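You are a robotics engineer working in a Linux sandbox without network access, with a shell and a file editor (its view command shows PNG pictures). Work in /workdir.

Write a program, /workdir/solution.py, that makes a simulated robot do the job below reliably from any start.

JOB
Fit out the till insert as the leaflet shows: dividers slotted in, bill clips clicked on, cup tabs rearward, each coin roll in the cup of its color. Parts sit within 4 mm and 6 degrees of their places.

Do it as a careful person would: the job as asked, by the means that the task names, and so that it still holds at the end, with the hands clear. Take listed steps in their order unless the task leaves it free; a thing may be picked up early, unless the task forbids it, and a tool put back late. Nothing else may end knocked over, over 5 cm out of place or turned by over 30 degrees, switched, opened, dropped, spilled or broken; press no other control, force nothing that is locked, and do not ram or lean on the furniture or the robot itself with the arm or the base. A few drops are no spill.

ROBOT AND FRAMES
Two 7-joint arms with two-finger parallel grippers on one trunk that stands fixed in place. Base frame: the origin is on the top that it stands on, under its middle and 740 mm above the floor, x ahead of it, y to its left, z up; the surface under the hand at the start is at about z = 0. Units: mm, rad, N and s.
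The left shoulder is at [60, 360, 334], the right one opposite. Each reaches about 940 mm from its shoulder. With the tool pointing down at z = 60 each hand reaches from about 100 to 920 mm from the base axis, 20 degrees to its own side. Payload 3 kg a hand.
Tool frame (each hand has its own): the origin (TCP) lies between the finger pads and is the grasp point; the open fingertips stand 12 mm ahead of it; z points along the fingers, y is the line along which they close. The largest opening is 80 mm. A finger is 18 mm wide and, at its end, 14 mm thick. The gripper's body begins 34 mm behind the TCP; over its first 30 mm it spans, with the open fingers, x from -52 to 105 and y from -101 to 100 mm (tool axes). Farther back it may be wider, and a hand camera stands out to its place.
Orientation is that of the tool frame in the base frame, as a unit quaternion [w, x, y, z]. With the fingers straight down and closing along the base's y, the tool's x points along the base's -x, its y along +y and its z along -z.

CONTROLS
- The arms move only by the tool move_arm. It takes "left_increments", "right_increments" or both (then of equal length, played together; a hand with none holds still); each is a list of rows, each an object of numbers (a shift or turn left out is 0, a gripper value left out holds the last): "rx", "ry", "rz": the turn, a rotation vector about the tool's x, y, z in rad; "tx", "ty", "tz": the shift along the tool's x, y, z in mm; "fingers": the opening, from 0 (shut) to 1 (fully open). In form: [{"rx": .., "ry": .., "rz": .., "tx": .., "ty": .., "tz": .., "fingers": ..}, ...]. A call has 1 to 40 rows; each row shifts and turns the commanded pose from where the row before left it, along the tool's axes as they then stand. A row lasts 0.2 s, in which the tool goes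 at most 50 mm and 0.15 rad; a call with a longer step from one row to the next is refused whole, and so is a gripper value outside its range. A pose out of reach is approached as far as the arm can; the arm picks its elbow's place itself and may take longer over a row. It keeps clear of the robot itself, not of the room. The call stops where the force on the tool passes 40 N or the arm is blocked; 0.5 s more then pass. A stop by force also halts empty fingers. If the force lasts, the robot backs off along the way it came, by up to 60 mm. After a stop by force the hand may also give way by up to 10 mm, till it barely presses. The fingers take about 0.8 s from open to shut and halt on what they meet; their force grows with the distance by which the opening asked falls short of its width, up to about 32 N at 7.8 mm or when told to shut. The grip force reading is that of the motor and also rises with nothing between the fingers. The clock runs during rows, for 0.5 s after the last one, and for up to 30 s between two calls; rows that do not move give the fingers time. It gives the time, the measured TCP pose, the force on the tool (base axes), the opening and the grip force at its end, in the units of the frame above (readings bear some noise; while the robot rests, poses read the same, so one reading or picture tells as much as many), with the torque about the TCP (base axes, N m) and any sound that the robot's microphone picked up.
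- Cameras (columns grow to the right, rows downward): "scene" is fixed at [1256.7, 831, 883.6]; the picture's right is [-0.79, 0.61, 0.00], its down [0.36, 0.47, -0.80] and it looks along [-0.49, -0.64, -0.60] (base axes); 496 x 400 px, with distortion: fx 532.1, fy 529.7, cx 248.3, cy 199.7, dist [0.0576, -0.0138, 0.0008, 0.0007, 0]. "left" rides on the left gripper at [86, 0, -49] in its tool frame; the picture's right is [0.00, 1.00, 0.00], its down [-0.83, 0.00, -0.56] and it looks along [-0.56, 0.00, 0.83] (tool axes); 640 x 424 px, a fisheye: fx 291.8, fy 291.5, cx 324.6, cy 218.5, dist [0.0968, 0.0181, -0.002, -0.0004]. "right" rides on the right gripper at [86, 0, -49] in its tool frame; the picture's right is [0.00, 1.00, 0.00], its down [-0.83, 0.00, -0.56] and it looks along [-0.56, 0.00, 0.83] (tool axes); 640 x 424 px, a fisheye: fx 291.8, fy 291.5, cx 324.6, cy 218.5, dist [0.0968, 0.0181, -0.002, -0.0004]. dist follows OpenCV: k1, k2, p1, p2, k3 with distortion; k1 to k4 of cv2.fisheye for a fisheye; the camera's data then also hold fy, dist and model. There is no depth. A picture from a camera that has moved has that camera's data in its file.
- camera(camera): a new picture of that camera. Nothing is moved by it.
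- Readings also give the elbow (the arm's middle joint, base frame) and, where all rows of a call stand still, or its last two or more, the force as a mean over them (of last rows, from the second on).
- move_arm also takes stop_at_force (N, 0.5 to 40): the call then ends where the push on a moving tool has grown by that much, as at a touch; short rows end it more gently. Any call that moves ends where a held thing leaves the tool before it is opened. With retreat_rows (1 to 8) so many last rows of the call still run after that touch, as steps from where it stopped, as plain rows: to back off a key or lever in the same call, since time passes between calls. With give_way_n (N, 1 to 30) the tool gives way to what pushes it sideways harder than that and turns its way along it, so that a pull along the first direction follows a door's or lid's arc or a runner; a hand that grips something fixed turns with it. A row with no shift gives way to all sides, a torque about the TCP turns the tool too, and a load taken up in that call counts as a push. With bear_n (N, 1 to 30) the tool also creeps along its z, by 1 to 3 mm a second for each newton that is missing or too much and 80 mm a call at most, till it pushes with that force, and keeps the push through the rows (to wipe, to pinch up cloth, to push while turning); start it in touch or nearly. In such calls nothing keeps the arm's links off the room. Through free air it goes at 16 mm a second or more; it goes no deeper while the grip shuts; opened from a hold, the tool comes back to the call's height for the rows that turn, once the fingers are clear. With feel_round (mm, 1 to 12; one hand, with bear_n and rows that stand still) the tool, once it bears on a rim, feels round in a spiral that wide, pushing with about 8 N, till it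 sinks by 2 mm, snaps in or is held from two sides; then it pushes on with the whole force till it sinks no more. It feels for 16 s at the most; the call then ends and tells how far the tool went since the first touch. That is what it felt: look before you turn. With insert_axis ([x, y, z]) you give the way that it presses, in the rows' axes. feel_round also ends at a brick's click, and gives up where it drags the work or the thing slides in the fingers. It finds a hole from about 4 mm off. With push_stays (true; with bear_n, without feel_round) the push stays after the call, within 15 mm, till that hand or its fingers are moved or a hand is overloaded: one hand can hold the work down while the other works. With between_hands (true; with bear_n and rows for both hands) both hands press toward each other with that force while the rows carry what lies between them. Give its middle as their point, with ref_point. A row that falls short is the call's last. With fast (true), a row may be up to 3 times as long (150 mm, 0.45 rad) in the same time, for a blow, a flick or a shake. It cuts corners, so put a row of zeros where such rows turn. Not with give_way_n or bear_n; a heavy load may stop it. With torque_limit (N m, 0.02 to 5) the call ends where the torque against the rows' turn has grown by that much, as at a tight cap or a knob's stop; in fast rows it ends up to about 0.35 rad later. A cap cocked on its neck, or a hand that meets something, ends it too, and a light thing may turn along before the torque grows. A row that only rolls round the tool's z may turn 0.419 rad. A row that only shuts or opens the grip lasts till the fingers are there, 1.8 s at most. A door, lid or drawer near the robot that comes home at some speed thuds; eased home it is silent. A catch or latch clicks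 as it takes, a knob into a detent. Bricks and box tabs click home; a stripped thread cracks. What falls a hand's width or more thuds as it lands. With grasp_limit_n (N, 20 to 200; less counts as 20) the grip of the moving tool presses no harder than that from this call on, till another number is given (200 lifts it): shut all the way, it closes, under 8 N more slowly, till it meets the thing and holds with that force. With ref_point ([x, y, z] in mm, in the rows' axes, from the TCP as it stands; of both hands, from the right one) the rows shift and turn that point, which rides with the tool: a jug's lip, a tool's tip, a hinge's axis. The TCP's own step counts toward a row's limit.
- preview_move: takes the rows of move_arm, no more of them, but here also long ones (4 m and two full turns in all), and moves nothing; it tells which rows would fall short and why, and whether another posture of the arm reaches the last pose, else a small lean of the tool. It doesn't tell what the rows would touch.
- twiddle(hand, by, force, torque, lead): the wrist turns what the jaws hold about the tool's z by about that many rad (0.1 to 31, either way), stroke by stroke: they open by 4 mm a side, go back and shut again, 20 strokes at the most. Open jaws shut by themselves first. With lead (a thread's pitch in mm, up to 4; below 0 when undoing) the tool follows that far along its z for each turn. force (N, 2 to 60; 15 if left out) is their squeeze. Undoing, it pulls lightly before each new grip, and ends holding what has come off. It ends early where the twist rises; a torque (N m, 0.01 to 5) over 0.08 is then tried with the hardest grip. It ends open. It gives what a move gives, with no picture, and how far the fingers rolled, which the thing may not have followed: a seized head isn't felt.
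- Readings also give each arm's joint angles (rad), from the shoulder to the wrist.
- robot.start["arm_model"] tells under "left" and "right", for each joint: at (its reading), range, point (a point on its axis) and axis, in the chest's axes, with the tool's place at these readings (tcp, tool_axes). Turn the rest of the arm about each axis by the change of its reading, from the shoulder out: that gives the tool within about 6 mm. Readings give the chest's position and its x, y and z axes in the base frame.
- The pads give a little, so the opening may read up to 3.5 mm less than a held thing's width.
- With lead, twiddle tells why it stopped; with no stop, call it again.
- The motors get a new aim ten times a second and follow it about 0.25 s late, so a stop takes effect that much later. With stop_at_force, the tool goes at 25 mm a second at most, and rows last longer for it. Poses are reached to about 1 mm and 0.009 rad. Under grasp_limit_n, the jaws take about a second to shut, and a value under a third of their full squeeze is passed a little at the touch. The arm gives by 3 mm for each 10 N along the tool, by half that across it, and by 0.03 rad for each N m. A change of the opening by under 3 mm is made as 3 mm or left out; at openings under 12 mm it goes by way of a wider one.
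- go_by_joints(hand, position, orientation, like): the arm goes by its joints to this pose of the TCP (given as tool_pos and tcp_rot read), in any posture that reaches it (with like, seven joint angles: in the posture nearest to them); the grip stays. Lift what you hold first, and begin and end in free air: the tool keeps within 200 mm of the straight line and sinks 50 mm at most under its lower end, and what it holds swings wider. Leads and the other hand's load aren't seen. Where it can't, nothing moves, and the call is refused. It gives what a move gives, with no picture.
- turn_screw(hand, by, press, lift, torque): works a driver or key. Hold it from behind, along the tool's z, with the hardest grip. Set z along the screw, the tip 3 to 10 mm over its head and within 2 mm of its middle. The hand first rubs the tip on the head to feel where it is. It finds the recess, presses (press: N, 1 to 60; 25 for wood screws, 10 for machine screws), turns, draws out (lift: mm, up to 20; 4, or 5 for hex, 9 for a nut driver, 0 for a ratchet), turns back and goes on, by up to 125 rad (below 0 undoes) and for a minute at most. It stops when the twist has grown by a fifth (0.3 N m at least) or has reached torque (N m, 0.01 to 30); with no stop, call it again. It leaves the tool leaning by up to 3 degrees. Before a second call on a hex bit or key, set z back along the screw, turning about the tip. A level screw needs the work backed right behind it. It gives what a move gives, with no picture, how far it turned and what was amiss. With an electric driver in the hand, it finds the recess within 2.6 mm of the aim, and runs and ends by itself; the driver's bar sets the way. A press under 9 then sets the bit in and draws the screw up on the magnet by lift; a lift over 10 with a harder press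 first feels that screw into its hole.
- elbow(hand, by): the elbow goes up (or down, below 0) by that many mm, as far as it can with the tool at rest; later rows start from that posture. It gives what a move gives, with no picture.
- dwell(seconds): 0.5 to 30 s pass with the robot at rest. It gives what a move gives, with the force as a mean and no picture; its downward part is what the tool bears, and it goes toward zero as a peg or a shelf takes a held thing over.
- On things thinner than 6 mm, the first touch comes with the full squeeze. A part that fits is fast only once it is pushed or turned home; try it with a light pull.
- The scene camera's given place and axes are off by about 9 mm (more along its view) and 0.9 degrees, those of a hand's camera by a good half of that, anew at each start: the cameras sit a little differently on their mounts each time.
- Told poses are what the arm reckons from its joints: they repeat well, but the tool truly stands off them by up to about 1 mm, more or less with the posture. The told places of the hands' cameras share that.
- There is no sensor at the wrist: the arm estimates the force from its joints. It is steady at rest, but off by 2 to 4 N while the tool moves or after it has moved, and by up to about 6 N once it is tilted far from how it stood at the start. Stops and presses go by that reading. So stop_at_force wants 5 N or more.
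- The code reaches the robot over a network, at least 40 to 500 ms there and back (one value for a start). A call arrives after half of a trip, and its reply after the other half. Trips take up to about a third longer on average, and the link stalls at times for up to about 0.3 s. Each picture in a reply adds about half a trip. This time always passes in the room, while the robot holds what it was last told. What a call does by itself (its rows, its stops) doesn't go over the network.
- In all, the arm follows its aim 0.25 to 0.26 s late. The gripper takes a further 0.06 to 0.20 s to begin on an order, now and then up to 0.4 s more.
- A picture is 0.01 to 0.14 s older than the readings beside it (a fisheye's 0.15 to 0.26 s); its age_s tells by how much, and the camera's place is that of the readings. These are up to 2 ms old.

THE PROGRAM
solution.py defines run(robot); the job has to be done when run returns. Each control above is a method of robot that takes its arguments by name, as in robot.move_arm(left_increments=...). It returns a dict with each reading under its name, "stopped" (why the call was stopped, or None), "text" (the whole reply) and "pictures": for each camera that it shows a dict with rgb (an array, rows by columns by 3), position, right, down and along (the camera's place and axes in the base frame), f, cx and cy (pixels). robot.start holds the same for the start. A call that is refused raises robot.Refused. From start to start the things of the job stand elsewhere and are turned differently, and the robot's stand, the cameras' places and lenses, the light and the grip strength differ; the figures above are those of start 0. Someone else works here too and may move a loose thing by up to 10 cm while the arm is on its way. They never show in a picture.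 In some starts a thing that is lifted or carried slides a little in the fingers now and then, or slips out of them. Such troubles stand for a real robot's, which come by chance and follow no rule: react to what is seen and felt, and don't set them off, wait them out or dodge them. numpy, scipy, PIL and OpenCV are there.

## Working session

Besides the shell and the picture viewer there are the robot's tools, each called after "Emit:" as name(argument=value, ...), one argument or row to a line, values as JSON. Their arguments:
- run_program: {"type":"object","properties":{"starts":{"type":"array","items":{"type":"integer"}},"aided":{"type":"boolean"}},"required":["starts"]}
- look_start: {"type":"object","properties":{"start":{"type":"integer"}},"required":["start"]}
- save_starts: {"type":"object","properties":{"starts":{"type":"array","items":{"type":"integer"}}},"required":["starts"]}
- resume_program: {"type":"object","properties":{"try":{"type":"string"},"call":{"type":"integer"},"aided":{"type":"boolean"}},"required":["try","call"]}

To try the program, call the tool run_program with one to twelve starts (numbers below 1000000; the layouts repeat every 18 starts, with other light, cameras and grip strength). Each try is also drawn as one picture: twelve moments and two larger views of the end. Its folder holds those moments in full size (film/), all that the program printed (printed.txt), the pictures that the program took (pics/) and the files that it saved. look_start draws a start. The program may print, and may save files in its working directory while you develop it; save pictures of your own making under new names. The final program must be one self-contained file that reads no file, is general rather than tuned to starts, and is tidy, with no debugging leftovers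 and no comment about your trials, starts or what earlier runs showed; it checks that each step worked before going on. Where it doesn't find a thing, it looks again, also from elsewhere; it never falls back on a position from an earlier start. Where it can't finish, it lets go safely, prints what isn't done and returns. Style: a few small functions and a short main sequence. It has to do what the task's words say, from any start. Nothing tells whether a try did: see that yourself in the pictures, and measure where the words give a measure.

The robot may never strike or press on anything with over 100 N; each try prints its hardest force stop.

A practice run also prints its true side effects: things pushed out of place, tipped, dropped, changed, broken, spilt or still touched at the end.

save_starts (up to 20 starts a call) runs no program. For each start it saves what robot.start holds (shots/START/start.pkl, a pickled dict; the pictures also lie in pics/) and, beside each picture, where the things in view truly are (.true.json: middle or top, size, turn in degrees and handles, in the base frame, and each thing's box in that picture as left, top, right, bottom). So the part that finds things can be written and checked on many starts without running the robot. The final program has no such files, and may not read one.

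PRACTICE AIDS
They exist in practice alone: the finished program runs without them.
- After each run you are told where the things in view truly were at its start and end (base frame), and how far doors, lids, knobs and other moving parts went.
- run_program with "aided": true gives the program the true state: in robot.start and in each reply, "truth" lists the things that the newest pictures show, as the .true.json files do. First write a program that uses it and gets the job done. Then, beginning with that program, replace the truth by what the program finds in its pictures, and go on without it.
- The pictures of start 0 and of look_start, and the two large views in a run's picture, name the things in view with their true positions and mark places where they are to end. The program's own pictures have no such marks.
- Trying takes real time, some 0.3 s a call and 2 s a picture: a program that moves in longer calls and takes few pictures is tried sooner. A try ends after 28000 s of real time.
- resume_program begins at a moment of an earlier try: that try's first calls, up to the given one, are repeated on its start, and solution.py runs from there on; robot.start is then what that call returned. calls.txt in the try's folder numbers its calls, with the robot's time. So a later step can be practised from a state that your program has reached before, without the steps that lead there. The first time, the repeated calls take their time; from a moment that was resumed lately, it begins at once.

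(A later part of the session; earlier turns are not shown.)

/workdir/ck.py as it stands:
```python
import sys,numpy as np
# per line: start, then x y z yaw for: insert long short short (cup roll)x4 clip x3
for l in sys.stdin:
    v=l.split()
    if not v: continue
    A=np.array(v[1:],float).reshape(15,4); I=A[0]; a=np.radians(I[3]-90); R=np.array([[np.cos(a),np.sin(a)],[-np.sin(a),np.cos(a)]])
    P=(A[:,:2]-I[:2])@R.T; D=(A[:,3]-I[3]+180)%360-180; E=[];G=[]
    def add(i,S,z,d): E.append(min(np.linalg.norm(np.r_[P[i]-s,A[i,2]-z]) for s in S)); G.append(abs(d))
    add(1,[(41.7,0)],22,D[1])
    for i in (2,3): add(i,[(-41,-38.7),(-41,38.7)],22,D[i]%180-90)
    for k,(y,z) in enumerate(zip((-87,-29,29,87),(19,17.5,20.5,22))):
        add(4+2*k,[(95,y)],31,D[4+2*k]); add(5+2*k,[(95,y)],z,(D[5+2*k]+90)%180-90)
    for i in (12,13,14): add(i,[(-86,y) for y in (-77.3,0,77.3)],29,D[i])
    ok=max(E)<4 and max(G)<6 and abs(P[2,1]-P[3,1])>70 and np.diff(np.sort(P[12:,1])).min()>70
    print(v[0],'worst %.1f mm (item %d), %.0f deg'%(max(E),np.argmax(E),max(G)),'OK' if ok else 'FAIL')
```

Emit:
run_program(
  starts=[1027,1029,1030,1031,1032,1033],
)

```text
start 1027: the program ran to its end; ended at 1036 s after 648 calls; force stops 0; side effects: none; picture: runs/044_start1027/film.png
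truly, at the start (base frame, mm): till insert middle [538.0, 52.0, 22.0], turned 91.0 degrees; long divider middle [415.0, 340.0, 22.0], turned 91.0 degrees; short divider middle [574.0, 230.0, 22.0], turned -179.0 degrees; short divider middle [573.0, 270.0, 22.0], turned -179.0 degrees; nickel cup middle [582.0, -241.0, 31.0], turned 83.0 degrees; nickel roll middle [462.0, -145.0, 15.0], turned 87.0 degrees; dime cup middle [577.0, -329.0, 31.0], turned 86.0 degrees; dime roll middle [491.0, 441.0, 13.0], turned 91.0 degrees; quarter cup middle [447.0, -322.0, 31.0], turned 89.0 degrees; quarter roll middle [494.0, 365.0, 16.0], turned -10.0 degrees; dollar cup middle [461.0, -220.0, 31.0], turned -99.0 degrees; dollar roll middle [592.0, -153.0, 18.0], turned 87.0 degrees; bill clip middle [506.0, 305.0, 14.0], turned -150.0 degrees; bill clip middle [615.0, 357.0, 14.0], turned -89.0 degrees; bill clip middle [602.0, 483.0, 11.0], turned 161.0 degrees; divider tray middle [533.0, 342.0, 17.0], turned 91.0 degrees
truly, at the end (base frame, mm): till insert middle [537.0, 55.0, 22.0], turned 92.0 degrees; long divider middle [579.0, 56.0, 22.0], turned 92.0 degrees; short divider middle [496.0, 92.0, 22.0], turned -178.0 degrees; short divider middle [497.0, 16.0, 22.0], turned -178.0 degrees; nickel cup middle [634.0, -28.0, 31.0], turned 92.0 degrees; nickel roll middle [634.0, -27.0, 19.0], turned 92.0 degrees; dime cup middle [632.0, 28.0, 31.0], turned 92.0 degrees; dime roll middle [632.0, 28.0, 18.0], turned 92.0 degrees; quarter cup middle [630.0, 88.0, 31.0], turned 92.0 degrees; quarter roll middle [631.0, 87.0, 20.0], turned 92.0 degrees; dollar cup middle [629.0, 145.0, 31.0], turned 92.0 degrees; dollar roll middle [628.0, 144.0, 22.0], turned 92.0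 degrees; bill clip middle [453.0, -25.0, 29.0], turned 92.0 degrees; bill clip middle [448.0, 129.0, 29.0], turned 91.0 degrees; bill clip middle [451.0, 53.0, 29.0], turned 92.0 degrees; divider tray middle [533.0, 343.0, 17.0], turned 91.0 degrees
Done.

start 1029: the program ran to its end; ended at 1152 s after 634 calls; force stops 0; side effects: none; picture: runs/044_start1029/film.png
truly, at the start (base frame, mm): till insert middle [512.0, -56.0, 22.0], turned 86.0 degrees; long divider middle [364.0, 241.0, 22.0], turned 92.0 degrees; short divider middle [525.0, 135.0, 22.0], turned -178.0 degrees; short divider middle [524.0, 175.0, 22.0], turned -178.0 degrees; nickel cup middle [545.0, -337.0, 31.0], turned 86.0 degrees; nickel roll middle [420.0, -248.0, 15.0], turned 90.0 degrees; dime cup middle [530.0, -430.0, 31.0], turned 85.0 degrees; dime roll middle [438.0, 344.0, 13.0], turned 92.0 degrees; quarter cup middle [415.0, -425.0, 31.0], turned 92.0 degrees; quarter roll middle [419.0, 220.0, 16.0], turned 175.0 degrees; dollar cup middle [415.0, -337.0, 31.0], turned 95.0 degrees; dollar roll middle [550.0, -248.0, 18.0], turned 90.0 degrees; bill clip middle [557.0, 233.0, 27.0], turned 92.0 degrees; bill clip middle [578.0, 295.0, 14.0], turned 24.0 degrees; bill clip middle [625.0, 352.0, 19.0], turned -178.0 degrees; divider tray middle [481.0, 245.0, 17.0], turned 92.0 degrees
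truly, at the end (base frame, mm): till insert middle [512.0, -55.0, 22.0], turned 86.0 degrees; long divider middle [554.0, -59.0, 22.0], turned 86.0 degrees; short divider middle [474.0, -15.0, 22.0], turned 176.0 degrees; short divider middle [468.0, -91.0, 22.0], turned 176.0 degrees; nickel cup middle [600.0, -149.0, 31.0], turned 86.0 degrees; nickel roll middle [601.0, -150.0, 19.0], turned 85.0 degrees; dime cup middle [603.0, -91.0, 31.0], turned 86.0 degrees; dime roll middle [604.0, -91.0, 18.0], turned 86.0 degrees; quarter cup middle [608.0, -33.0, 31.0], turned 86.0 degrees; quarter roll middle [608.0, -33.0, 21.0], turned -94.0 degrees; dollar cup middle [612.0, 25.0, 31.0], turned 86.0 degrees; dollar roll middle [612.0, 25.0, 22.0], turned 87.0 degrees; bill clip middle [421.0, -127.0, 29.0], turned 86.0 degrees; bill clip middle [431.0, 27.0, 29.0], turned 86.0 degrees; bill clip middle [426.0, -50.0, 29.0], turned 86.0 degrees; coin cup tray middle [480.0, -340.0, 6.0], turned 90.0 degrees
Done.

start 1030: the program ran to its end; ended at 872 s after 597 calls; force stops 0; side effects: none; picture: runs/044_start1030/film.png
truly, at the start (base frame, mm): till insert middle [504.0, 51.0, 22.0], turned 91.0 degrees; long divider middle [413.0, 340.0, 22.0], turned 90.0 degrees; short divider middle [570.0, 228.0, 22.0], turned -180.0 degrees; short divider middle [570.0, 268.0, 22.0], turned -180.0 degrees; nickel cup middle [609.0, -239.0, 31.0], turned 82.0 degrees; nickel roll middle [489.0, -142.0, 15.0], turned 86.0 degrees; dime cup middle [603.0, -327.0, 31.0], turned 85.0 degrees; dime roll middle [490.0, 440.0, 13.0], turned 90.0 degrees; quarter cup middle [473.0, -319.0, 31.0], turned 88.0 degrees; quarter roll middle [482.0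, 353.0, 16.0], turned -169.0 degrees; dollar cup middle [479.0, -231.0, 31.0], turned 91.0 degrees; dollar roll middle [619.0, -151.0, 18.0], turned 86.0 degrees; bill clip middle [605.0, 325.0, 27.0], turned 90.0 degrees; bill clip middle [605.0, 383.0, 27.0], turned 90.0 degrees; bill clip middle [639.0, 544.0, 10.0], turned 17.0 degrees; divider tray middle [530.0, 340.0, 17.0], turned 90.0 degrees
truly, at the end (base frame, mm): till insert middle [504.0, 52.0, 22.0], turned 91.0 degrees; long divider middle [546.0, 53.0, 22.0], turned 91.0 degrees; short divider middle [464.0, 13.0, 22.0], turned -179.0 degrees; short divider middle [463.0, 90.0, 22.0], turned -179.0 degrees; nickel cup middle [600.0, -32.0, 31.0], turned 92.0 degrees; nickel roll middle [600.0, -31.0, 19.0], turned -88.0 degrees; dime cup middle [599.0, 25.0, 31.0], turned 91.0 degrees; dime roll middle [598.0, 24.0, 18.0], turned 91.0 degrees; quarter cup middle [597.0, 84.0, 31.0], turned 91.0 degrees; quarter roll middle [596.0, 84.0, 21.0], turned -89.0 degrees; dollar cup middle [595.0, 141.0, 31.0], turned 91.0 degrees; dollar roll middle [596.0, 141.0, 22.0], turned 92.0 degrees; bill clip middle [419.0, -27.0, 29.0], turned 91.0 degrees; bill clip middle [418.0, 50.0, 29.0], turned 91.0 degrees; bill clip middle [416.0, 127.0, 29.0], turned 91.0 degrees; divider tray middle [530.0, 339.0, 17.0], turned 90.0 degrees
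Done.

start 1031: the program ran to its end; ended at 919 s after 605 calls; force stops 0; side effects: none; picture: runs/044_start1031/film.png
truly, at the start (base frame, mm): till insert middle [507.0, 47.0, 22.0], turned 92.0 degrees; long divider middle [430.0, 338.0, 22.0], turned 91.0 degrees; short divider middle [589.0, 228.0, 22.0], turned -179.0 degrees; short divider middle [589.0, 268.0, 22.0], turned -179.0 degrees; nickel cup middle [595.0, -237.0, 31.0], turned 86.0 degrees; nickel roll middle [470.0, -148.0, 15.0], turned 90.0 degrees; dime cup middle [595.0, -325.0, 31.0], turned 89.0 degrees; dime roll middle [509.0, 323.0, 13.0], turned -113.0 degrees; quarter cup middle [465.0, -325.0, 31.0], turned 92.0 degrees; quarter roll middle [507.0, 379.0, 16.0], turned 91.0 degrees; dollar cup middle [465.0, -237.0, 31.0], turned 95.0 degrees; dollar roll middle [600.0, -148.0, 18.0], turned 90.0 degrees; bill clip middle [623.0, 325.0, 27.0], turned 91.0 degrees; bill clip middle [623.0, 383.0, 27.0], turned 91.0 degrees; bill clip middle [562.0, 476.0, 19.0], turned -14.0 degrees; coin cup tray middle [530.0, -240.0, 6.0], turned 90.0 degrees
truly, at the end (base frame, mm): till insert middle [507.0, 47.0, 22.0], turned 92.0 degrees; long divider middle [550.0, 49.0, 22.0], turned 92.0 degrees; short divider middle [466.0, 85.0, 22.0], turned -178.0 degrees; short divider middle [469.0, 7.0, 22.0], turned -178.0 degrees; nickel cup middle [605.0, -36.0, 31.0], turned 92.0 degrees; nickel roll middle [605.0, -36.0, 19.0], turned -88.0 degrees; dime cup middle [604.0, 21.0, 31.0], turned 92.0 degrees; dime roll middle [603.0, 22.0, 18.0], turned -88.0 degrees; quarter cup middle [601.0, 79.0, 31.0], turned 92.0 degrees; quarter roll middle [599.0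, 79.0, 20.0], turned 92.0 degrees; dollar cup middle [599.0, 137.0, 31.0], turned 92.0 degrees; dollar roll middle [599.0, 137.0, 22.0], turned 92.0 degrees; bill clip middle [424.0, -33.0, 29.0], turned 92.0 degrees; bill clip middle [422.0, 45.0, 29.0], turned 92.0 degrees; bill clip middle [419.0, 122.0, 29.0], turned 92.0 degrees; divider tray middle [548.0, 339.0, 17.0], turned 91.0 degrees
Done.

start 1032: the program ran to its end; ended at 1028 s after 650 calls; force stops 0; side effects: none; picture: runs/044_start1032/film.png
truly, at the start (base frame, mm): till insert middle [470.0, 14.0, 22.0], turned 93.0 degrees; long divider middle [359.0, 298.0, 22.0], turned 90.0 degrees; short divider middle [518.0, 187.0, 22.0], turned -180.0 degrees; short divider middle [518.0, 227.0, 22.0], turned -180.0 degrees; nickel cup middle [578.0, -282.0, 31.0], turned -68.0 degrees; nickel roll middle [447.0, -199.0, 15.0], turned 88.0 degrees; dime cup middle [567.0, -380.0, 31.0], turned 87.0 degrees; dime roll middle [436.0, 399.0, 13.0], turned 90.0 degrees; quarter cup middle [437.0, -376.0, 31.0], turned 90.0 degrees; quarter roll middle [437.0, 339.0, 16.0], turned 90.0 degrees; dollar cup middle [448.0, -274.0, 31.0], turned -14.0 degrees; dollar roll middle [564.0, -199.0, 18.0], turned -83.0 degrees; bill clip middle [447.0, 284.0, 14.0], turned -156.0 degrees; bill clip middle [560.0, 292.0, 14.0], turned 104.0 degrees; bill clip middle [630.0, 410.0, 18.0], turned -171.0 degrees; coin cup tray middle [504.0, -293.0, 6.0], turned 88.0 degrees
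truly, at the end (base frame, mm): till insert middle [471.0, 17.0, 22.0], turned 94.0 degrees; long divider middle [514.0, 19.0, 22.0], turned 94.0 degrees; short divider middle [430.0, 53.0, 22.0], turned -177.0 degrees; short divider middle [433.0, -25.0, 22.0], turned 3.0 degrees; nickel cup middle [571.0, -64.0, 31.0], turned 94.0 degrees; nickel roll middle [571.0, -65.0, 19.0], turned 94.0 degrees; dime cup middle [568.0, -6.0, 31.0], turned 94.0 degrees; dime roll middle [567.0, -7.0, 18.0], turned 94.0 degrees; quarter cup middle [563.0, 51.0, 31.0], turned 93.0 degrees; quarter roll middle [564.0, 52.0, 21.0], turned 94.0 degrees; dollar cup middle [560.0, 110.0, 31.0], turned 94.0 degrees; dollar roll middle [560.0, 110.0, 22.0], turned -86.0 degrees; bill clip middle [381.0, 89.0, 29.0], turned 94.0 degrees; bill clip middle [385.0, 11.0, 29.0], turned 93.0 degrees; bill clip middle [390.0, -66.0, 29.0], turned 94.0 degrees; divider tray middle [477.0, 299.0, 17.0], turned 91.0 degrees
Done.

start 1033: the program ran to its end; ended at 1165 s after 619 calls; force stops 0; side effects: none; picture: runs/044_start1033/film.png
truly, at the start (base frame, mm): till insert middle [510.0, -44.0, 22.0], turned 90.0 degrees; long divider middle [412.0, 255.0, 22.0], turned 87.0 degrees; short divider middle [564.0, 136.0, 22.0], turned 177.0 degrees; short divider middle [566.0, 176.0, 22.0], turned 177.0 degrees; nickel cup middle [620.0, -327.0, 31.0], turned 93.0 degrees; nickel roll middle [470.0, -248.0, 15.0], turned 90.0 degrees; dime cup middle [595.0, -425.0, 31.0], turned 89.0 degrees; dime roll middle [485.0, 230.0, 13.0], turned -12.0 degrees; quarter cup middle [465.0, -425.0, 31.0], turned 92.0 degrees; quarter roll middle [491.0, 291.0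, 16.0], turned 87.0 degrees; dollar cup middle [465.0, -337.0, 31.0], turned 95.0 degrees; dollar roll middle [600.0, -248.0, 18.0], turned 90.0 degrees; bill clip middle [604.0, 231.0, 27.0], turned 87.0 degrees; bill clip middle [650.0, 303.0, 14.0], turned 47.0 degrees; bill clip middle [561.0, 408.0, 16.0], turned -132.0 degrees; divider tray middle [529.0, 250.0, 17.0], turned 87.0 degrees
truly, at the end (base frame, mm): till insert middle [511.0, -42.0, 22.0], turned 89.0 degrees; long divider middle [553.0, -43.0, 22.0], turned 89.0 degrees; short divider middle [469.0, -80.0, 22.0], turned -1.0 degrees; short divider middle [471.0, -3.0, 22.0], turned 179.0 degrees; nickel cup middle [604.0, -131.0, 31.0], turned 88.0 degrees; nickel roll middle [603.0, -131.0, 19.0], turned 88.0 degrees; dime cup middle [604.0, -73.0, 31.0], turned 88.0 degrees; dime roll middle [604.0, -73.0, 18.0], turned 89.0 degrees; quarter cup middle [605.0, -13.0, 31.0], turned 89.0 degrees; quarter roll middle [606.0, -13.0, 21.0], turned 89.0 degrees; dollar cup middle [607.0, 44.0, 31.0], turned 89.0 degrees; dollar roll middle [607.0, 43.0, 22.0], turned 89.0 degrees; bill clip middle [423.0, -117.0, 29.0], turned 90.0 degrees; bill clip middle [426.0, 38.0, 29.0], turned 89.0 degrees; bill clip middle [425.0, -40.0, 29.0], turned 89.0 degrees; coin cup tray middle [530.0, -340.0, 6.0], turned 90.0 degrees
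Done.
```

```bash
cd /workdir; cat > ends_044.txt <<'E'
1027 537 55 22 92 579 56 22 92 496 92 22 -178 497 16 22 -178 634 -28 31 92 634 -27 19 92 632 28 31 92 632 28 18 92 630 88 31 92 631 87 20 92 629 145 31 92 628 144 22 92 453 -25 29 92 448 129 29 91 451 53 29 92
1029 512 -55 22 86 554 -59 22 86 474 -15 22 176 468 -91 22 176 600 -149 31 86 601 -150 19 85 603 -91 31 86 604 -91 18 86 608 -33 31 86 608 -33 21 -94 612 25 31 86 612 25 22 87 421 -127 29 86 431 27 29 86 426 -50 29 86
1030 504 52 22 91 546 53 22 91 464 13 22 -179 463 90 22 -179 600 -32 31 92 600 -31 19 -88 599 25 31 91 598 24 18 91 597 84 31 91 596 84 21 -89 595 141 31 91 596 141 22 92 419 -27 29 91 418 50 29 91 416 127 29 91
1031 507 47 22 92 550 49 22 92 466 85 22 -178 469 7 22 -178 605 -36 31 92 605 -36 19 -88 604 21 31 92 603 22 18 -88 601 79 31 92 599 79 20 92 599 137 31 92 599 137 22 92 424 -33 29 92 422 45 29 92 419 122 29 92
1032 471 17 22 94 514 19 22 94 430 53 22 -177 433 -25 22 3 571 -64 31 94 571 -65 19 94 568 -6 31 94 567 -7 18 94 563 51 31 93 564 52 21 94 560 110 31 94 560 110 22 -86 381 89 29 94 385 11 29 93 390 -66 29 94
1033 511 -42 22 89 553 -43 22 89 469 -80 22 -1 471 -3 22 179 604 -131 31 88 603 -131 19 88 604 -73 31 88 604 -73 18 89 605 -13 31 89 606 -13 21 89 607 44 31 89 607 43 22 89 423 -117 29 90 426 38 29 89 425 -40 29 89
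E
python3 ck.py < ends_044.txt
```

```text
1027 worst 1.9 mm (item 4), 1 deg OK
1029 worst 1.8 mm (item 5), 1 deg OK
1030 worst 2.9 mm (item 8), 1 deg OK
1031 worst 2.0 mm (item 8), 0 deg OK
1032 worst 2.6 mm (item 1), 1 deg OK
1033 worst 2.2 mm (item 7), 1 deg OK
```

Emit:
run_program(
  starts=[1034,1035,1036,1037,1038,1039],
)

```text
start 1034: the program ran to its end; ended at 895 s after 609 calls; force stops 0; side effects: none; picture: runs/045_start1034/film.png
truly, at the start (base frame, mm): till insert middle [506.0, 54.0, 22.0], turned 89.0 degrees; long divider middle [429.0, 336.0, 22.0], turned 93.0 degrees; short divider middle [592.0, 232.0, 22.0], turned -177.0 degrees; short divider middle [590.0, 272.0, 22.0], turned -177.0 degrees; nickel cup middle [595.0, -237.0, 31.0], turned 86.0 degrees; nickel roll middle [470.0, -148.0, 15.0], turned 90.0 degrees; dime cup middle [595.0, -325.0, 31.0], turned 89.0 degrees; dime roll middle [501.0, 440.0, 13.0], turned 93.0 degrees; quarter cup middle [465.0, -325.0, 31.0], turned 92.0 degrees; quarter roll middle [504.0, 380.0, 16.0], turned 93.0 degrees; dollar cup middle [466.0, -220.0, 31.0], turned -96.0 degrees; dollar roll middle [569.0, -149.0, 18.0], turned 108.0 degrees; bill clip middle [622.0, 331.0, 27.0], turned 93.0 degrees; bill clip middle [619.0, 389.0, 27.0], turned 93.0 degrees; bill clip middle [616.0, 447.0, 27.0], turned 93.0 degrees; divider tray middle [546.0, 342.0, 17.0], turned 93.0 degrees
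truly, at the end (base frame, mm): till insert middle [506.0, 57.0, 22.0], turned 89.0 degrees; long divider middle [548.0, 56.0, 22.0], turned 89.0 degrees; short divider middle [467.0, 96.0, 22.0], turned 179.0 degrees; short divider middle [465.0, 18.0, 22.0], turned 179.0 degrees; nickel cup middle [600.0, -32.0, 31.0], turned 89.0 degrees; nickel roll middle [600.0, -31.0, 19.0], turned 90.0 degrees; dime cup middle [600.0, 26.0, 31.0], turned 89.0 degrees; dime roll middle [600.0, 26.0, 18.0], turned 90.0 degrees; quarter cup middle [601.0, 85.0, 31.0], turned 90.0 degrees; quarter roll middle [600.0, 85.0, 20.0], turned 90.0 degrees; dollar cup middle [601.0, 143.0, 31.0], turned 90.0 degrees; dollar roll middle [601.0, 143.0, 22.0], turned 90.0 degrees; bill clip middle [419.0, -20.0, 29.0], turned 89.0 degrees; bill clip middle [420.0, 58.0, 29.0], turned 90.0 degrees; bill clip middle [420.0, 135.0, 29.0], turned 89.0 degrees; divider tray middle [546.0, 342.0, 17.0], turned 93.0 degrees
Done.

start 1035: the program ran to its end; ended at 1191 s after 729 calls; force stops 0; side effects: none; picture: runs/045_start1035/film.png
truly, at the start (base frame, mm): till insert middle [512.0, 54.0, 22.0], turned 89.0 degrees; long divider middle [412.0, 377.0, 22.0], turned 81.0 degrees; short divider middle [551.0, 242.0, 22.0], turned 171.0 degrees; short divider middle [557.0, 282.0, 22.0], turned 171.0 degrees; nickel cup middle [599.0, -235.0, 31.0], turned 86.0 degrees; nickel roll middle [474.0, -146.0, 15.0], turned 90.0 degrees; dime cup middle [598.0, -323.0, 31.0], turned 89.0 degrees; dime roll middle [504.0, 464.0, 13.0], turned 81.0 degrees; quarter cup middle [468.0, -323.0, 31.0], turned 92.0 degrees; quarter roll middle [495.0, 405.0,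 16.0], turned 81.0 degrees; dollar cup middle [471.0, -247.0, 31.0], turned 93.0 degrees; dollar roll middle [604.0, -146.0, 18.0], turned 90.0 degrees; bill clip middle [509.0, 324.0, 14.0], turned 138.0 degrees; bill clip middle [609.0, 390.0, 27.0], turned 81.0 degrees; bill clip middle [679.0, 487.0, 17.0], turned -112.0 degrees; divider tray middle [528.0, 359.0, 17.0], turned 81.0 degrees
truly, at the end (base frame, mm): till insert middle [512.0, 54.0, 22.0], turned 89.0 degrees; long divider middle [554.0, 53.0, 22.0], turned 89.0 degrees; short divider middle [471.0, 16.0, 22.0], turned 179.0 degrees; short divider middle [473.0, 93.0, 22.0], turned 179.0 degrees; nickel cup middle [606.0, -34.0, 31.0], turned 89.0 degrees; nickel roll middle [606.0, -32.0, 19.0], turned 89.0 degrees; dime cup middle [607.0, 23.0, 31.0], turned 89.0 degrees; dime roll middle [606.0, 23.0, 17.0], turned 89.0 degrees; quarter cup middle [609.0, 82.0, 31.0], turned 89.0 degrees; quarter roll middle [607.0, 81.0, 20.0], turned 89.0 degrees; dollar cup middle [609.0, 140.0, 31.0], turned 89.0 degrees; dollar roll middle [609.0, 140.0, 22.0], turned 89.0 degrees; bill clip middle [426.0, 56.0, 29.0], turned 89.0 degrees; bill clip middle [425.0, -21.0, 29.0], turned 89.0 degrees; bill clip middle [428.0, 134.0, 29.0], turned 89.0 degrees; divider tray middle [526.0, 359.0, 17.0], turned 81.0 degrees
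Trying again: the long divider is not in the hand.
Trying again: the clip is not in the hand.
Done.

start 1036: the program ran to its end; ended at 949 s after 623 calls; force stops 0; side effects: none; picture: runs/045_start1036/film.png
truly, at the start (base frame, mm): till insert middle [526.0, -28.0, 22.0], turned 91.0 degrees; long divider middle [436.0, 252.0, 22.0], turned 91.0 degrees; short divider middle [595.0, 142.0, 22.0], turned -179.0 degrees; short divider middle [595.0, 182.0, 22.0], turned -179.0 degrees; nickel cup middle [595.0, -337.0, 31.0], turned 86.0 degrees; nickel roll middle [512.0, -425.0, 15.0], turned 154.0 degrees; dime cup middle [595.0, -425.0, 31.0], turned 89.0 degrees; dime roll middle [512.0, 353.0, 13.0], turned 91.0 degrees; quarter cup middle [441.0, -427.0, 31.0], turned -1.0 degrees; quarter roll middle [509.0, 250.0, 16.0], turned 99.0 degrees; dollar cup middle [465.0, -337.0, 31.0], turned 95.0 degrees; dollar roll middle [600.0, -248.0, 18.0], turned 90.0 degrees; bill clip middle [630.0, 240.0, 27.0], turned 91.0 degrees; bill clip middle [629.0, 298.0, 27.0], turned 91.0 degrees; bill clip middle [644.0, 339.0, 14.0], turned -107.0 degrees; divider tray middle [554.0, 254.0, 17.0], turned 91.0 degrees
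truly, at the end (base frame, mm): till insert middle [527.0, -25.0, 22.0], turned 91.0 degrees; long divider middle [569.0, -25.0, 22.0], turned 91.0 degrees; short divider middle [487.0, 13.0, 22.0], turned -179.0 degrees; short divider middle [487.0, -65.0, 22.0], turned 1.0 degrees; nickel cup middle [622.0, -111.0, 31.0], turned 91.0 degrees; nickel roll middle [623.0, -112.0, 19.0], turned 91.0 degrees; dime cup middle [622.0, -53.0, 31.0], turned 90.0 degrees; dime roll middle [621.0, -54.0, 18.0], turned 91.0 degrees; quarter cup middle [622.0, 5.0, 31.0], turned 91.0 degrees; quarter roll middle [622.0, 4.0, 20.0], turned 90.0 degrees; dollar cup middle [620.0, 62.0, 31.0], turned 91.0 degrees; dollar roll middle [621.0, 63.0, 22.0], turned 91.0 degrees; bill clip middle [442.0, -104.0, 29.0], turned 91.0 degrees; bill clip middle [441.0, -26.0, 29.0], turned 91.0 degrees; bill clip middle [440.0, 51.0, 29.0], turned 91.0 degrees; coin cup tray middle [530.0, -340.0, 6.0], turned 90.0 degrees
Done.

start 1037: the program ran to its end; ended at 1202 s after 748 calls; force stops 0; side effects: none; picture: runs/045_start1037/film.png
truly, at the start (base frame, mm): till insert middle [509.0, 51.0, 22.0], turned 91.0 degrees; long divider middle [428.0, 363.0, 22.0], turned 87.0 degrees; short divider middle [581.0, 245.0, 22.0], turned 177.0 degrees; short divider middle [583.0, 284.0, 22.0], turned 177.0 degrees; nickel cup middle [603.0, -239.0, 31.0], turned 84.0 degrees; nickel roll middle [482.0, -145.0, 15.0], turned 88.0 degrees; dime cup middle [600.0, -327.0, 31.0], turned 87.0 degrees; dime roll middle [510.0, 460.0, 13.0], turned 87.0 degrees; quarter cup middle [438.0, -324.0, 31.0], turned -11.0 degrees; quarter roll middle [508.0, 400.0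, 16.0], turned 87.0 degrees; dollar cup middle [473.0, -234.0, 31.0], turned 93.0 degrees; dollar roll middle [612.0, -151.0, 18.0], turned 88.0 degrees; bill clip middle [621.0, 340.0, 27.0], turned 87.0 degrees; bill clip middle [623.0, 398.0, 27.0], turned 87.0 degrees; bill clip middle [631.0, 459.0, 16.0], turned 71.0 degrees; coin cup tray middle [538.0, -240.0, 6.0], turned 88.0 degrees
truly, at the end (base frame, mm): till insert middle [507.0, 55.0, 22.0], turned 92.0 degrees; long divider middle [549.0, 56.0, 22.0], turned 92.0 degrees; short divider middle [466.0, 92.0, 22.0], turned -179.0 degrees; short divider middle [467.0, 16.0, 22.0], turned -179.0 degrees; nickel cup middle [603.0, -30.0, 31.0], turned 91.0 degrees; nickel roll middle [603.0, -29.0, 19.0], turned 92.0 degrees; dime cup middle [603.0, 28.0, 31.0], turned 91.0 degrees; dime roll middle [602.0, 27.0, 17.0], turned 92.0 degrees; quarter cup middle [600.0, 87.0, 31.0], turned 91.0 degrees; quarter roll middle [601.0, 87.0, 20.0], turned 91.0 degrees; dollar cup middle [599.0, 145.0, 31.0], turned 91.0 degrees; dollar roll middle [598.0, 144.0, 22.0], turned 91.0 degrees; bill clip middle [423.0, -24.0, 29.0], turned 92.0 degrees; bill clip middle [421.0, 53.0, 29.0], turned 92.0 degrees; bill clip middle [419.0, 130.0, 29.0], turned 92.0 degrees; divider tray middle [546.0, 358.0, 17.0], turned 87.0 degrees
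Trying again: the grey roll is not in the hand.
Done.

start 1038: the program ran to its end; ended at 1111 s after 648 calls; force stops 0; side effects: none; picture: runs/045_start1038/film.png
truly, at the start (base frame, mm): till insert middle [524.0, -50.0, 22.0], turned 90.0 degrees; long divider middle [434.0, 230.0, 22.0], turned 90.0 degrees; short divider middle [592.0, 118.0, 22.0], turned 180.0 degrees; short divider middle [592.0, 158.0, 22.0], turned 180.0 degrees; nickel cup middle [595.0, -337.0, 31.0], turned 86.0 degrees; nickel roll middle [496.0, -276.0, 15.0], turned 82.0 degrees; dime cup middle [595.0, -425.0, 31.0], turned 89.0 degrees; dime roll middle [512.0, 330.0, 13.0], turned 90.0 degrees; quarter cup middle [465.0, -425.0, 31.0], turned 92.0 degrees; quarter roll middle [512.0, 270.0, 16.0], turned 90.0 degrees; dollar cup middle [465.0, -337.0, 31.0], turned 95.0 degrees; dollar roll middle [600.0, -248.0, 18.0], turned 90.0 degrees; bill clip middle [627.0, 215.0, 27.0], turned 90.0 degrees; bill clip middle [627.0, 273.0, 27.0], turned 90.0 degrees; bill clip middle [559.0, 365.0, 12.0], turned -4.0 degrees; coin cup tray middle [530.0, -340.0, 6.0], turned 90.0 degrees
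truly, at the end (base frame, mm): till insert middle [525.0, -50.0, 22.0], turned 90.0 degrees; long divider middle [567.0, -50.0, 22.0], turned 90.0 degrees; short divider middle [484.0, -11.0, 22.0], turned 180.0 degrees; short divider middle [485.0, -88.0, 22.0], turned 0.0 degrees; nickel cup middle [620.0, -136.0, 31.0], turned 90.0 degrees; nickel roll middle [621.0, -135.0, 19.0], turned -91.0 degrees; dime cup middle [620.0, -80.0, 31.0], turned 90.0 degrees; dime roll middle [619.0, -79.0, 18.0], turned 90.0 degrees; quarter cup middle [620.0, -20.0, 31.0], turned 90.0 degrees; quarter roll middle [620.0, -20.0, 21.0], turned 90.0 degrees; dollar cup middle [619.0, 38.0, 31.0], turned 90.0 degrees; dollar roll middle [619.0, 38.0, 22.0], turned 90.0 degrees; bill clip middle [439.0, -127.0, 29.0], turned 90.0 degrees; bill clip middle [439.0, -50.0, 29.0], turned 90.0 degrees; bill clip middle [439.0, 28.0, 29.0], turned 90.0 degrees; coin cup tray middle [530.0, -340.0, 6.0], turned 90.0 degrees
Trying again: the blue cup is not in the hand.
Done.

start 1039: the program ran to its end; ended at 1023 s after 625 calls; force stops 0; side effects: none; picture: runs/045_start1039/film.png
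truly, at the start (base frame, mm): till insert middle [524.0, -50.0, 22.0], turned 90.0 degrees; long divider middle [411.0, 228.0, 22.0], turned 91.0 degrees; short divider middle [571.0, 120.0, 22.0], turned -179.0 degrees; short divider middle [570.0, 160.0, 22.0], turned -179.0 degrees; nickel cup middle [610.0, -333.0, 31.0], turned -17.0 degrees; nickel roll middle [521.0, -216.0, 15.0], turned -88.0 degrees; dime cup middle [595.0, -425.0, 31.0], turned 89.0 degrees; dime roll middle [486.0, 330.0, 13.0], turned 91.0 degrees; quarter cup middle [465.0, -425.0, 31.0], turned 92.0 degrees; quarter roll middle [487.0, 270.0, 16.0], turned 91.0 degrees; dollar cup middle [465.0, -337.0, 31.0], turned 95.0 degrees; dollar roll middle [699.0, -249.0, 14.0], turned 178.0 degrees; bill clip middle [649.0, 207.0, 14.0], turned -102.0 degrees; bill clip middle [603.0, 276.0, 27.0], turned 91.0 degrees; bill clip middle [601.0, 334.0, 27.0], turned 91.0 degrees; coin cup tray middle [530.0, -340.0, 6.0], turned 90.0 degrees
truly, at the end (base frame, mm): till insert middle [523.0, -49.0, 22.0], turned 90.0 degrees; long divider middle [566.0, -50.0, 22.0], turned 90.0 degrees; short divider middle [484.0, -11.0, 22.0], turned 180.0 degrees; short divider middle [482.0, -88.0, 22.0], turned 0.0 degrees; nickel cup middle [617.0, -136.0, 31.0], turned 90.0 degrees; nickel roll middle [617.0, -137.0, 19.0], turned -90.0 degrees; dime cup middle [617.0, -79.0, 31.0], turned 89.0 degrees; dime roll middle [618.0, -80.0, 18.0], turned 90.0 degrees; quarter cup middle [618.0, -21.0, 31.0], turned 90.0 degrees; quarter roll middle [617.0, -21.0, 20.0], turned 90.0 degrees; dollar cup middle [617.0, 37.0, 31.0], turned 90.0 degrees; dollar roll middle [618.0, 37.0, 22.0], turned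 90.0 degrees; bill clip middle [438.0, 29.0, 29.0], turned 90.0 degrees; bill clip middle [437.0, -125.0, 29.0], turned 91.0 degrees; bill clip middle [437.0, -48.0, 29.0], turned 91.0 degrees; coin cup tray middle [530.0, -340.0, 6.0], turned 90.0 degrees
Done.
```

```bash
cd /workdir; cat > ends_045.txt <<'E'
1034 506 57 22 89 548 56 22 89 467 96 22 179 465 18 22 179 600 -32 31 89 600 -31 19 90 600 26 31 89 600 26 18 90 601 85 31 90 600 85 20 90 601 143 31 90 601 143 22 90 419 -20 29 89 420 58 29 90 420 135 29 89
1035 512 54 22 89 554 53 22 89 471 16 22 179 473 93 22 179 606 -34 31 89 606 -32 19 89 607 23 31 89 606 23 17 89 609 82 31 89 607 81 20 89 609 140 31 89 609 140 22 89 426 56 29 89 425 -21 29 89 428 134 29 89
1036 527 -25 22 91 569 -25 22 91 487 13 22 -179 487 -65 22 1 622 -111 31 91 623 -112 19 91 622 -53 31 90 621 -54 18 91 622 5 31 91 622 4 20 90 620 62 31 91 621 63 22 91 442 -104 29 91 441 -26 29 91 440 51 29 91
1037 507 55 22 92 549 56 22 92 466 92 22 -179 467 16 22 -179 603 -30 31 91 603 -29 19 92 603 28 31 91 602 27 17 92 600 87 31 91 601 87 20 91 599 145 31 91 598 144 22 91 423 -24 29 92 421 53 29 92 419 130 29 92
1038 525 -50 22 90 567 -50 22 90 484 -11 22 180 485 -88 22 0 620 -136 31 90 621 -135 19 -91 620 -80 31 90 619 -79 18 90 620 -20 31 90 620 -20 21 90 619 38 31 90 619 38 22 90 439 -127 29 90 439 -50 29 90 439 28 29 90
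1039 523 -49 22 90 566 -50 22 90 484 -11 22 180 482 -88 22 0 617 -136 31 90 617 -137 19 -90 617 -79 31 89 618 -80 18 90 618 -21 31 90 617 -21 20 90 617 37 31 90 618 37 22 90 438 29 29 90 437 -125 29 91 437 -48 29 91
E
python3 ck.py < ends_045.txt; cmp solution.py final_v3.py && echo "solution.py == final_v3.py"; ls runs/045_start1037; grep -i -c thud runs/04[45]_*/calls.txt
```

```text
1034 worst 1.7 mm (item 8), 1 deg OK
1035 worst 2.7 mm (item 4), 0 deg OK
1036 worst 2.3 mm (item 6), 1 deg OK
1037 worst 2.6 mm (item 6), 1 deg OK
1038 worst 2.2 mm (item 4), 1 deg OK
1039 worst 2.1 mm (item 1), 1 deg OK
solution.py == final_v3.py
calls.txt
film
film.png
pics
printed.txt
solution.py
runs/044_start1027/calls.txt:0
runs/044_start1029/calls.txt:0
runs/044_start1030/calls.txt:0
runs/044_start1031/calls.txt:0
runs/044_start1032/calls.txt:0
runs/044_start1033/calls.txt:0
runs/045_start1034/calls.txt:0
runs/045_start1035/calls.txt:0
runs/045_start1036/calls.txt:0
runs/045_start1037/calls.txt:0
runs/045_start1038/calls.txt:0
runs/045_start1039/calls.txt:0
```

View /workdir/runs/045_start1037/film.png

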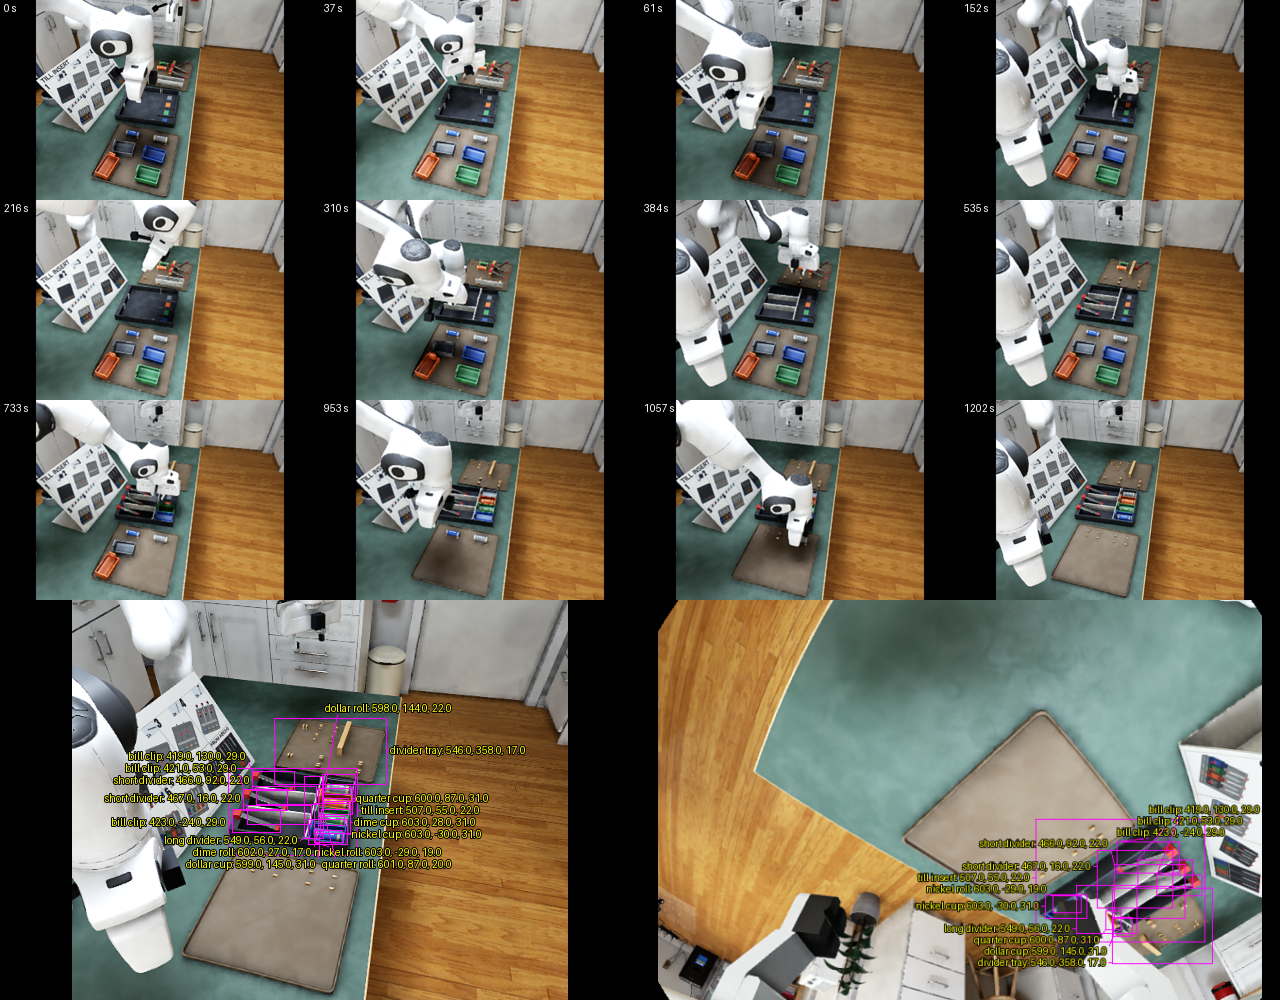

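```bash
cd /workdir; head -c 500 runs/045_start1037/calls.txt; echo; cat runs/045_start1037/printed.txt; ls runs/045_start1037/pics | head -4; ls runs/045_start1037/pics | wc -l; python3 -c "print([s%18 for s in (1040,1041,1042,1043,1044,1046)], sorted(s%18 for s in [1027]+list(range(1029,1040))))"
```

```text
1 2.6 s go_by_joints
2 5.4 s go_by_joints
3 6.5 s dwell
4 6.6 s camera
5 11.1 s go_by_joints
6 12.2 s dwell
7 12.3 s camera
8 14.3 s go_by_joints
9 15.5 s dwell
10 15.6 s camera
11 19.1 s go_by_joints
12 20.2 s dwell
13 20.3 s camera
14 23.5 s go_by_joints
15 24.6 s dwell
16 24.7 s camera
17 26.6 s go_by_joints
18 27.7 s dwell
19 27.8 s camera
20 31.1 s go_by_joints
21 33.9 s go_by_joints
22 35.0 s dwell
23 35.2 s camera
24 37.2 s go_by_joints
25 38.4 s dwell
26 38.5 s camera
27 42.0 s go_by_joi
Trying again: the grey roll is not in the hand.
Done.
000_left.json
000_left.png
000_right.json
000_right.png
266
[14, 15, 16, 17, 0, 2] [1, 3, 4, 5, 6, 7, 8, 9, 10, 11, 12, 13]
```

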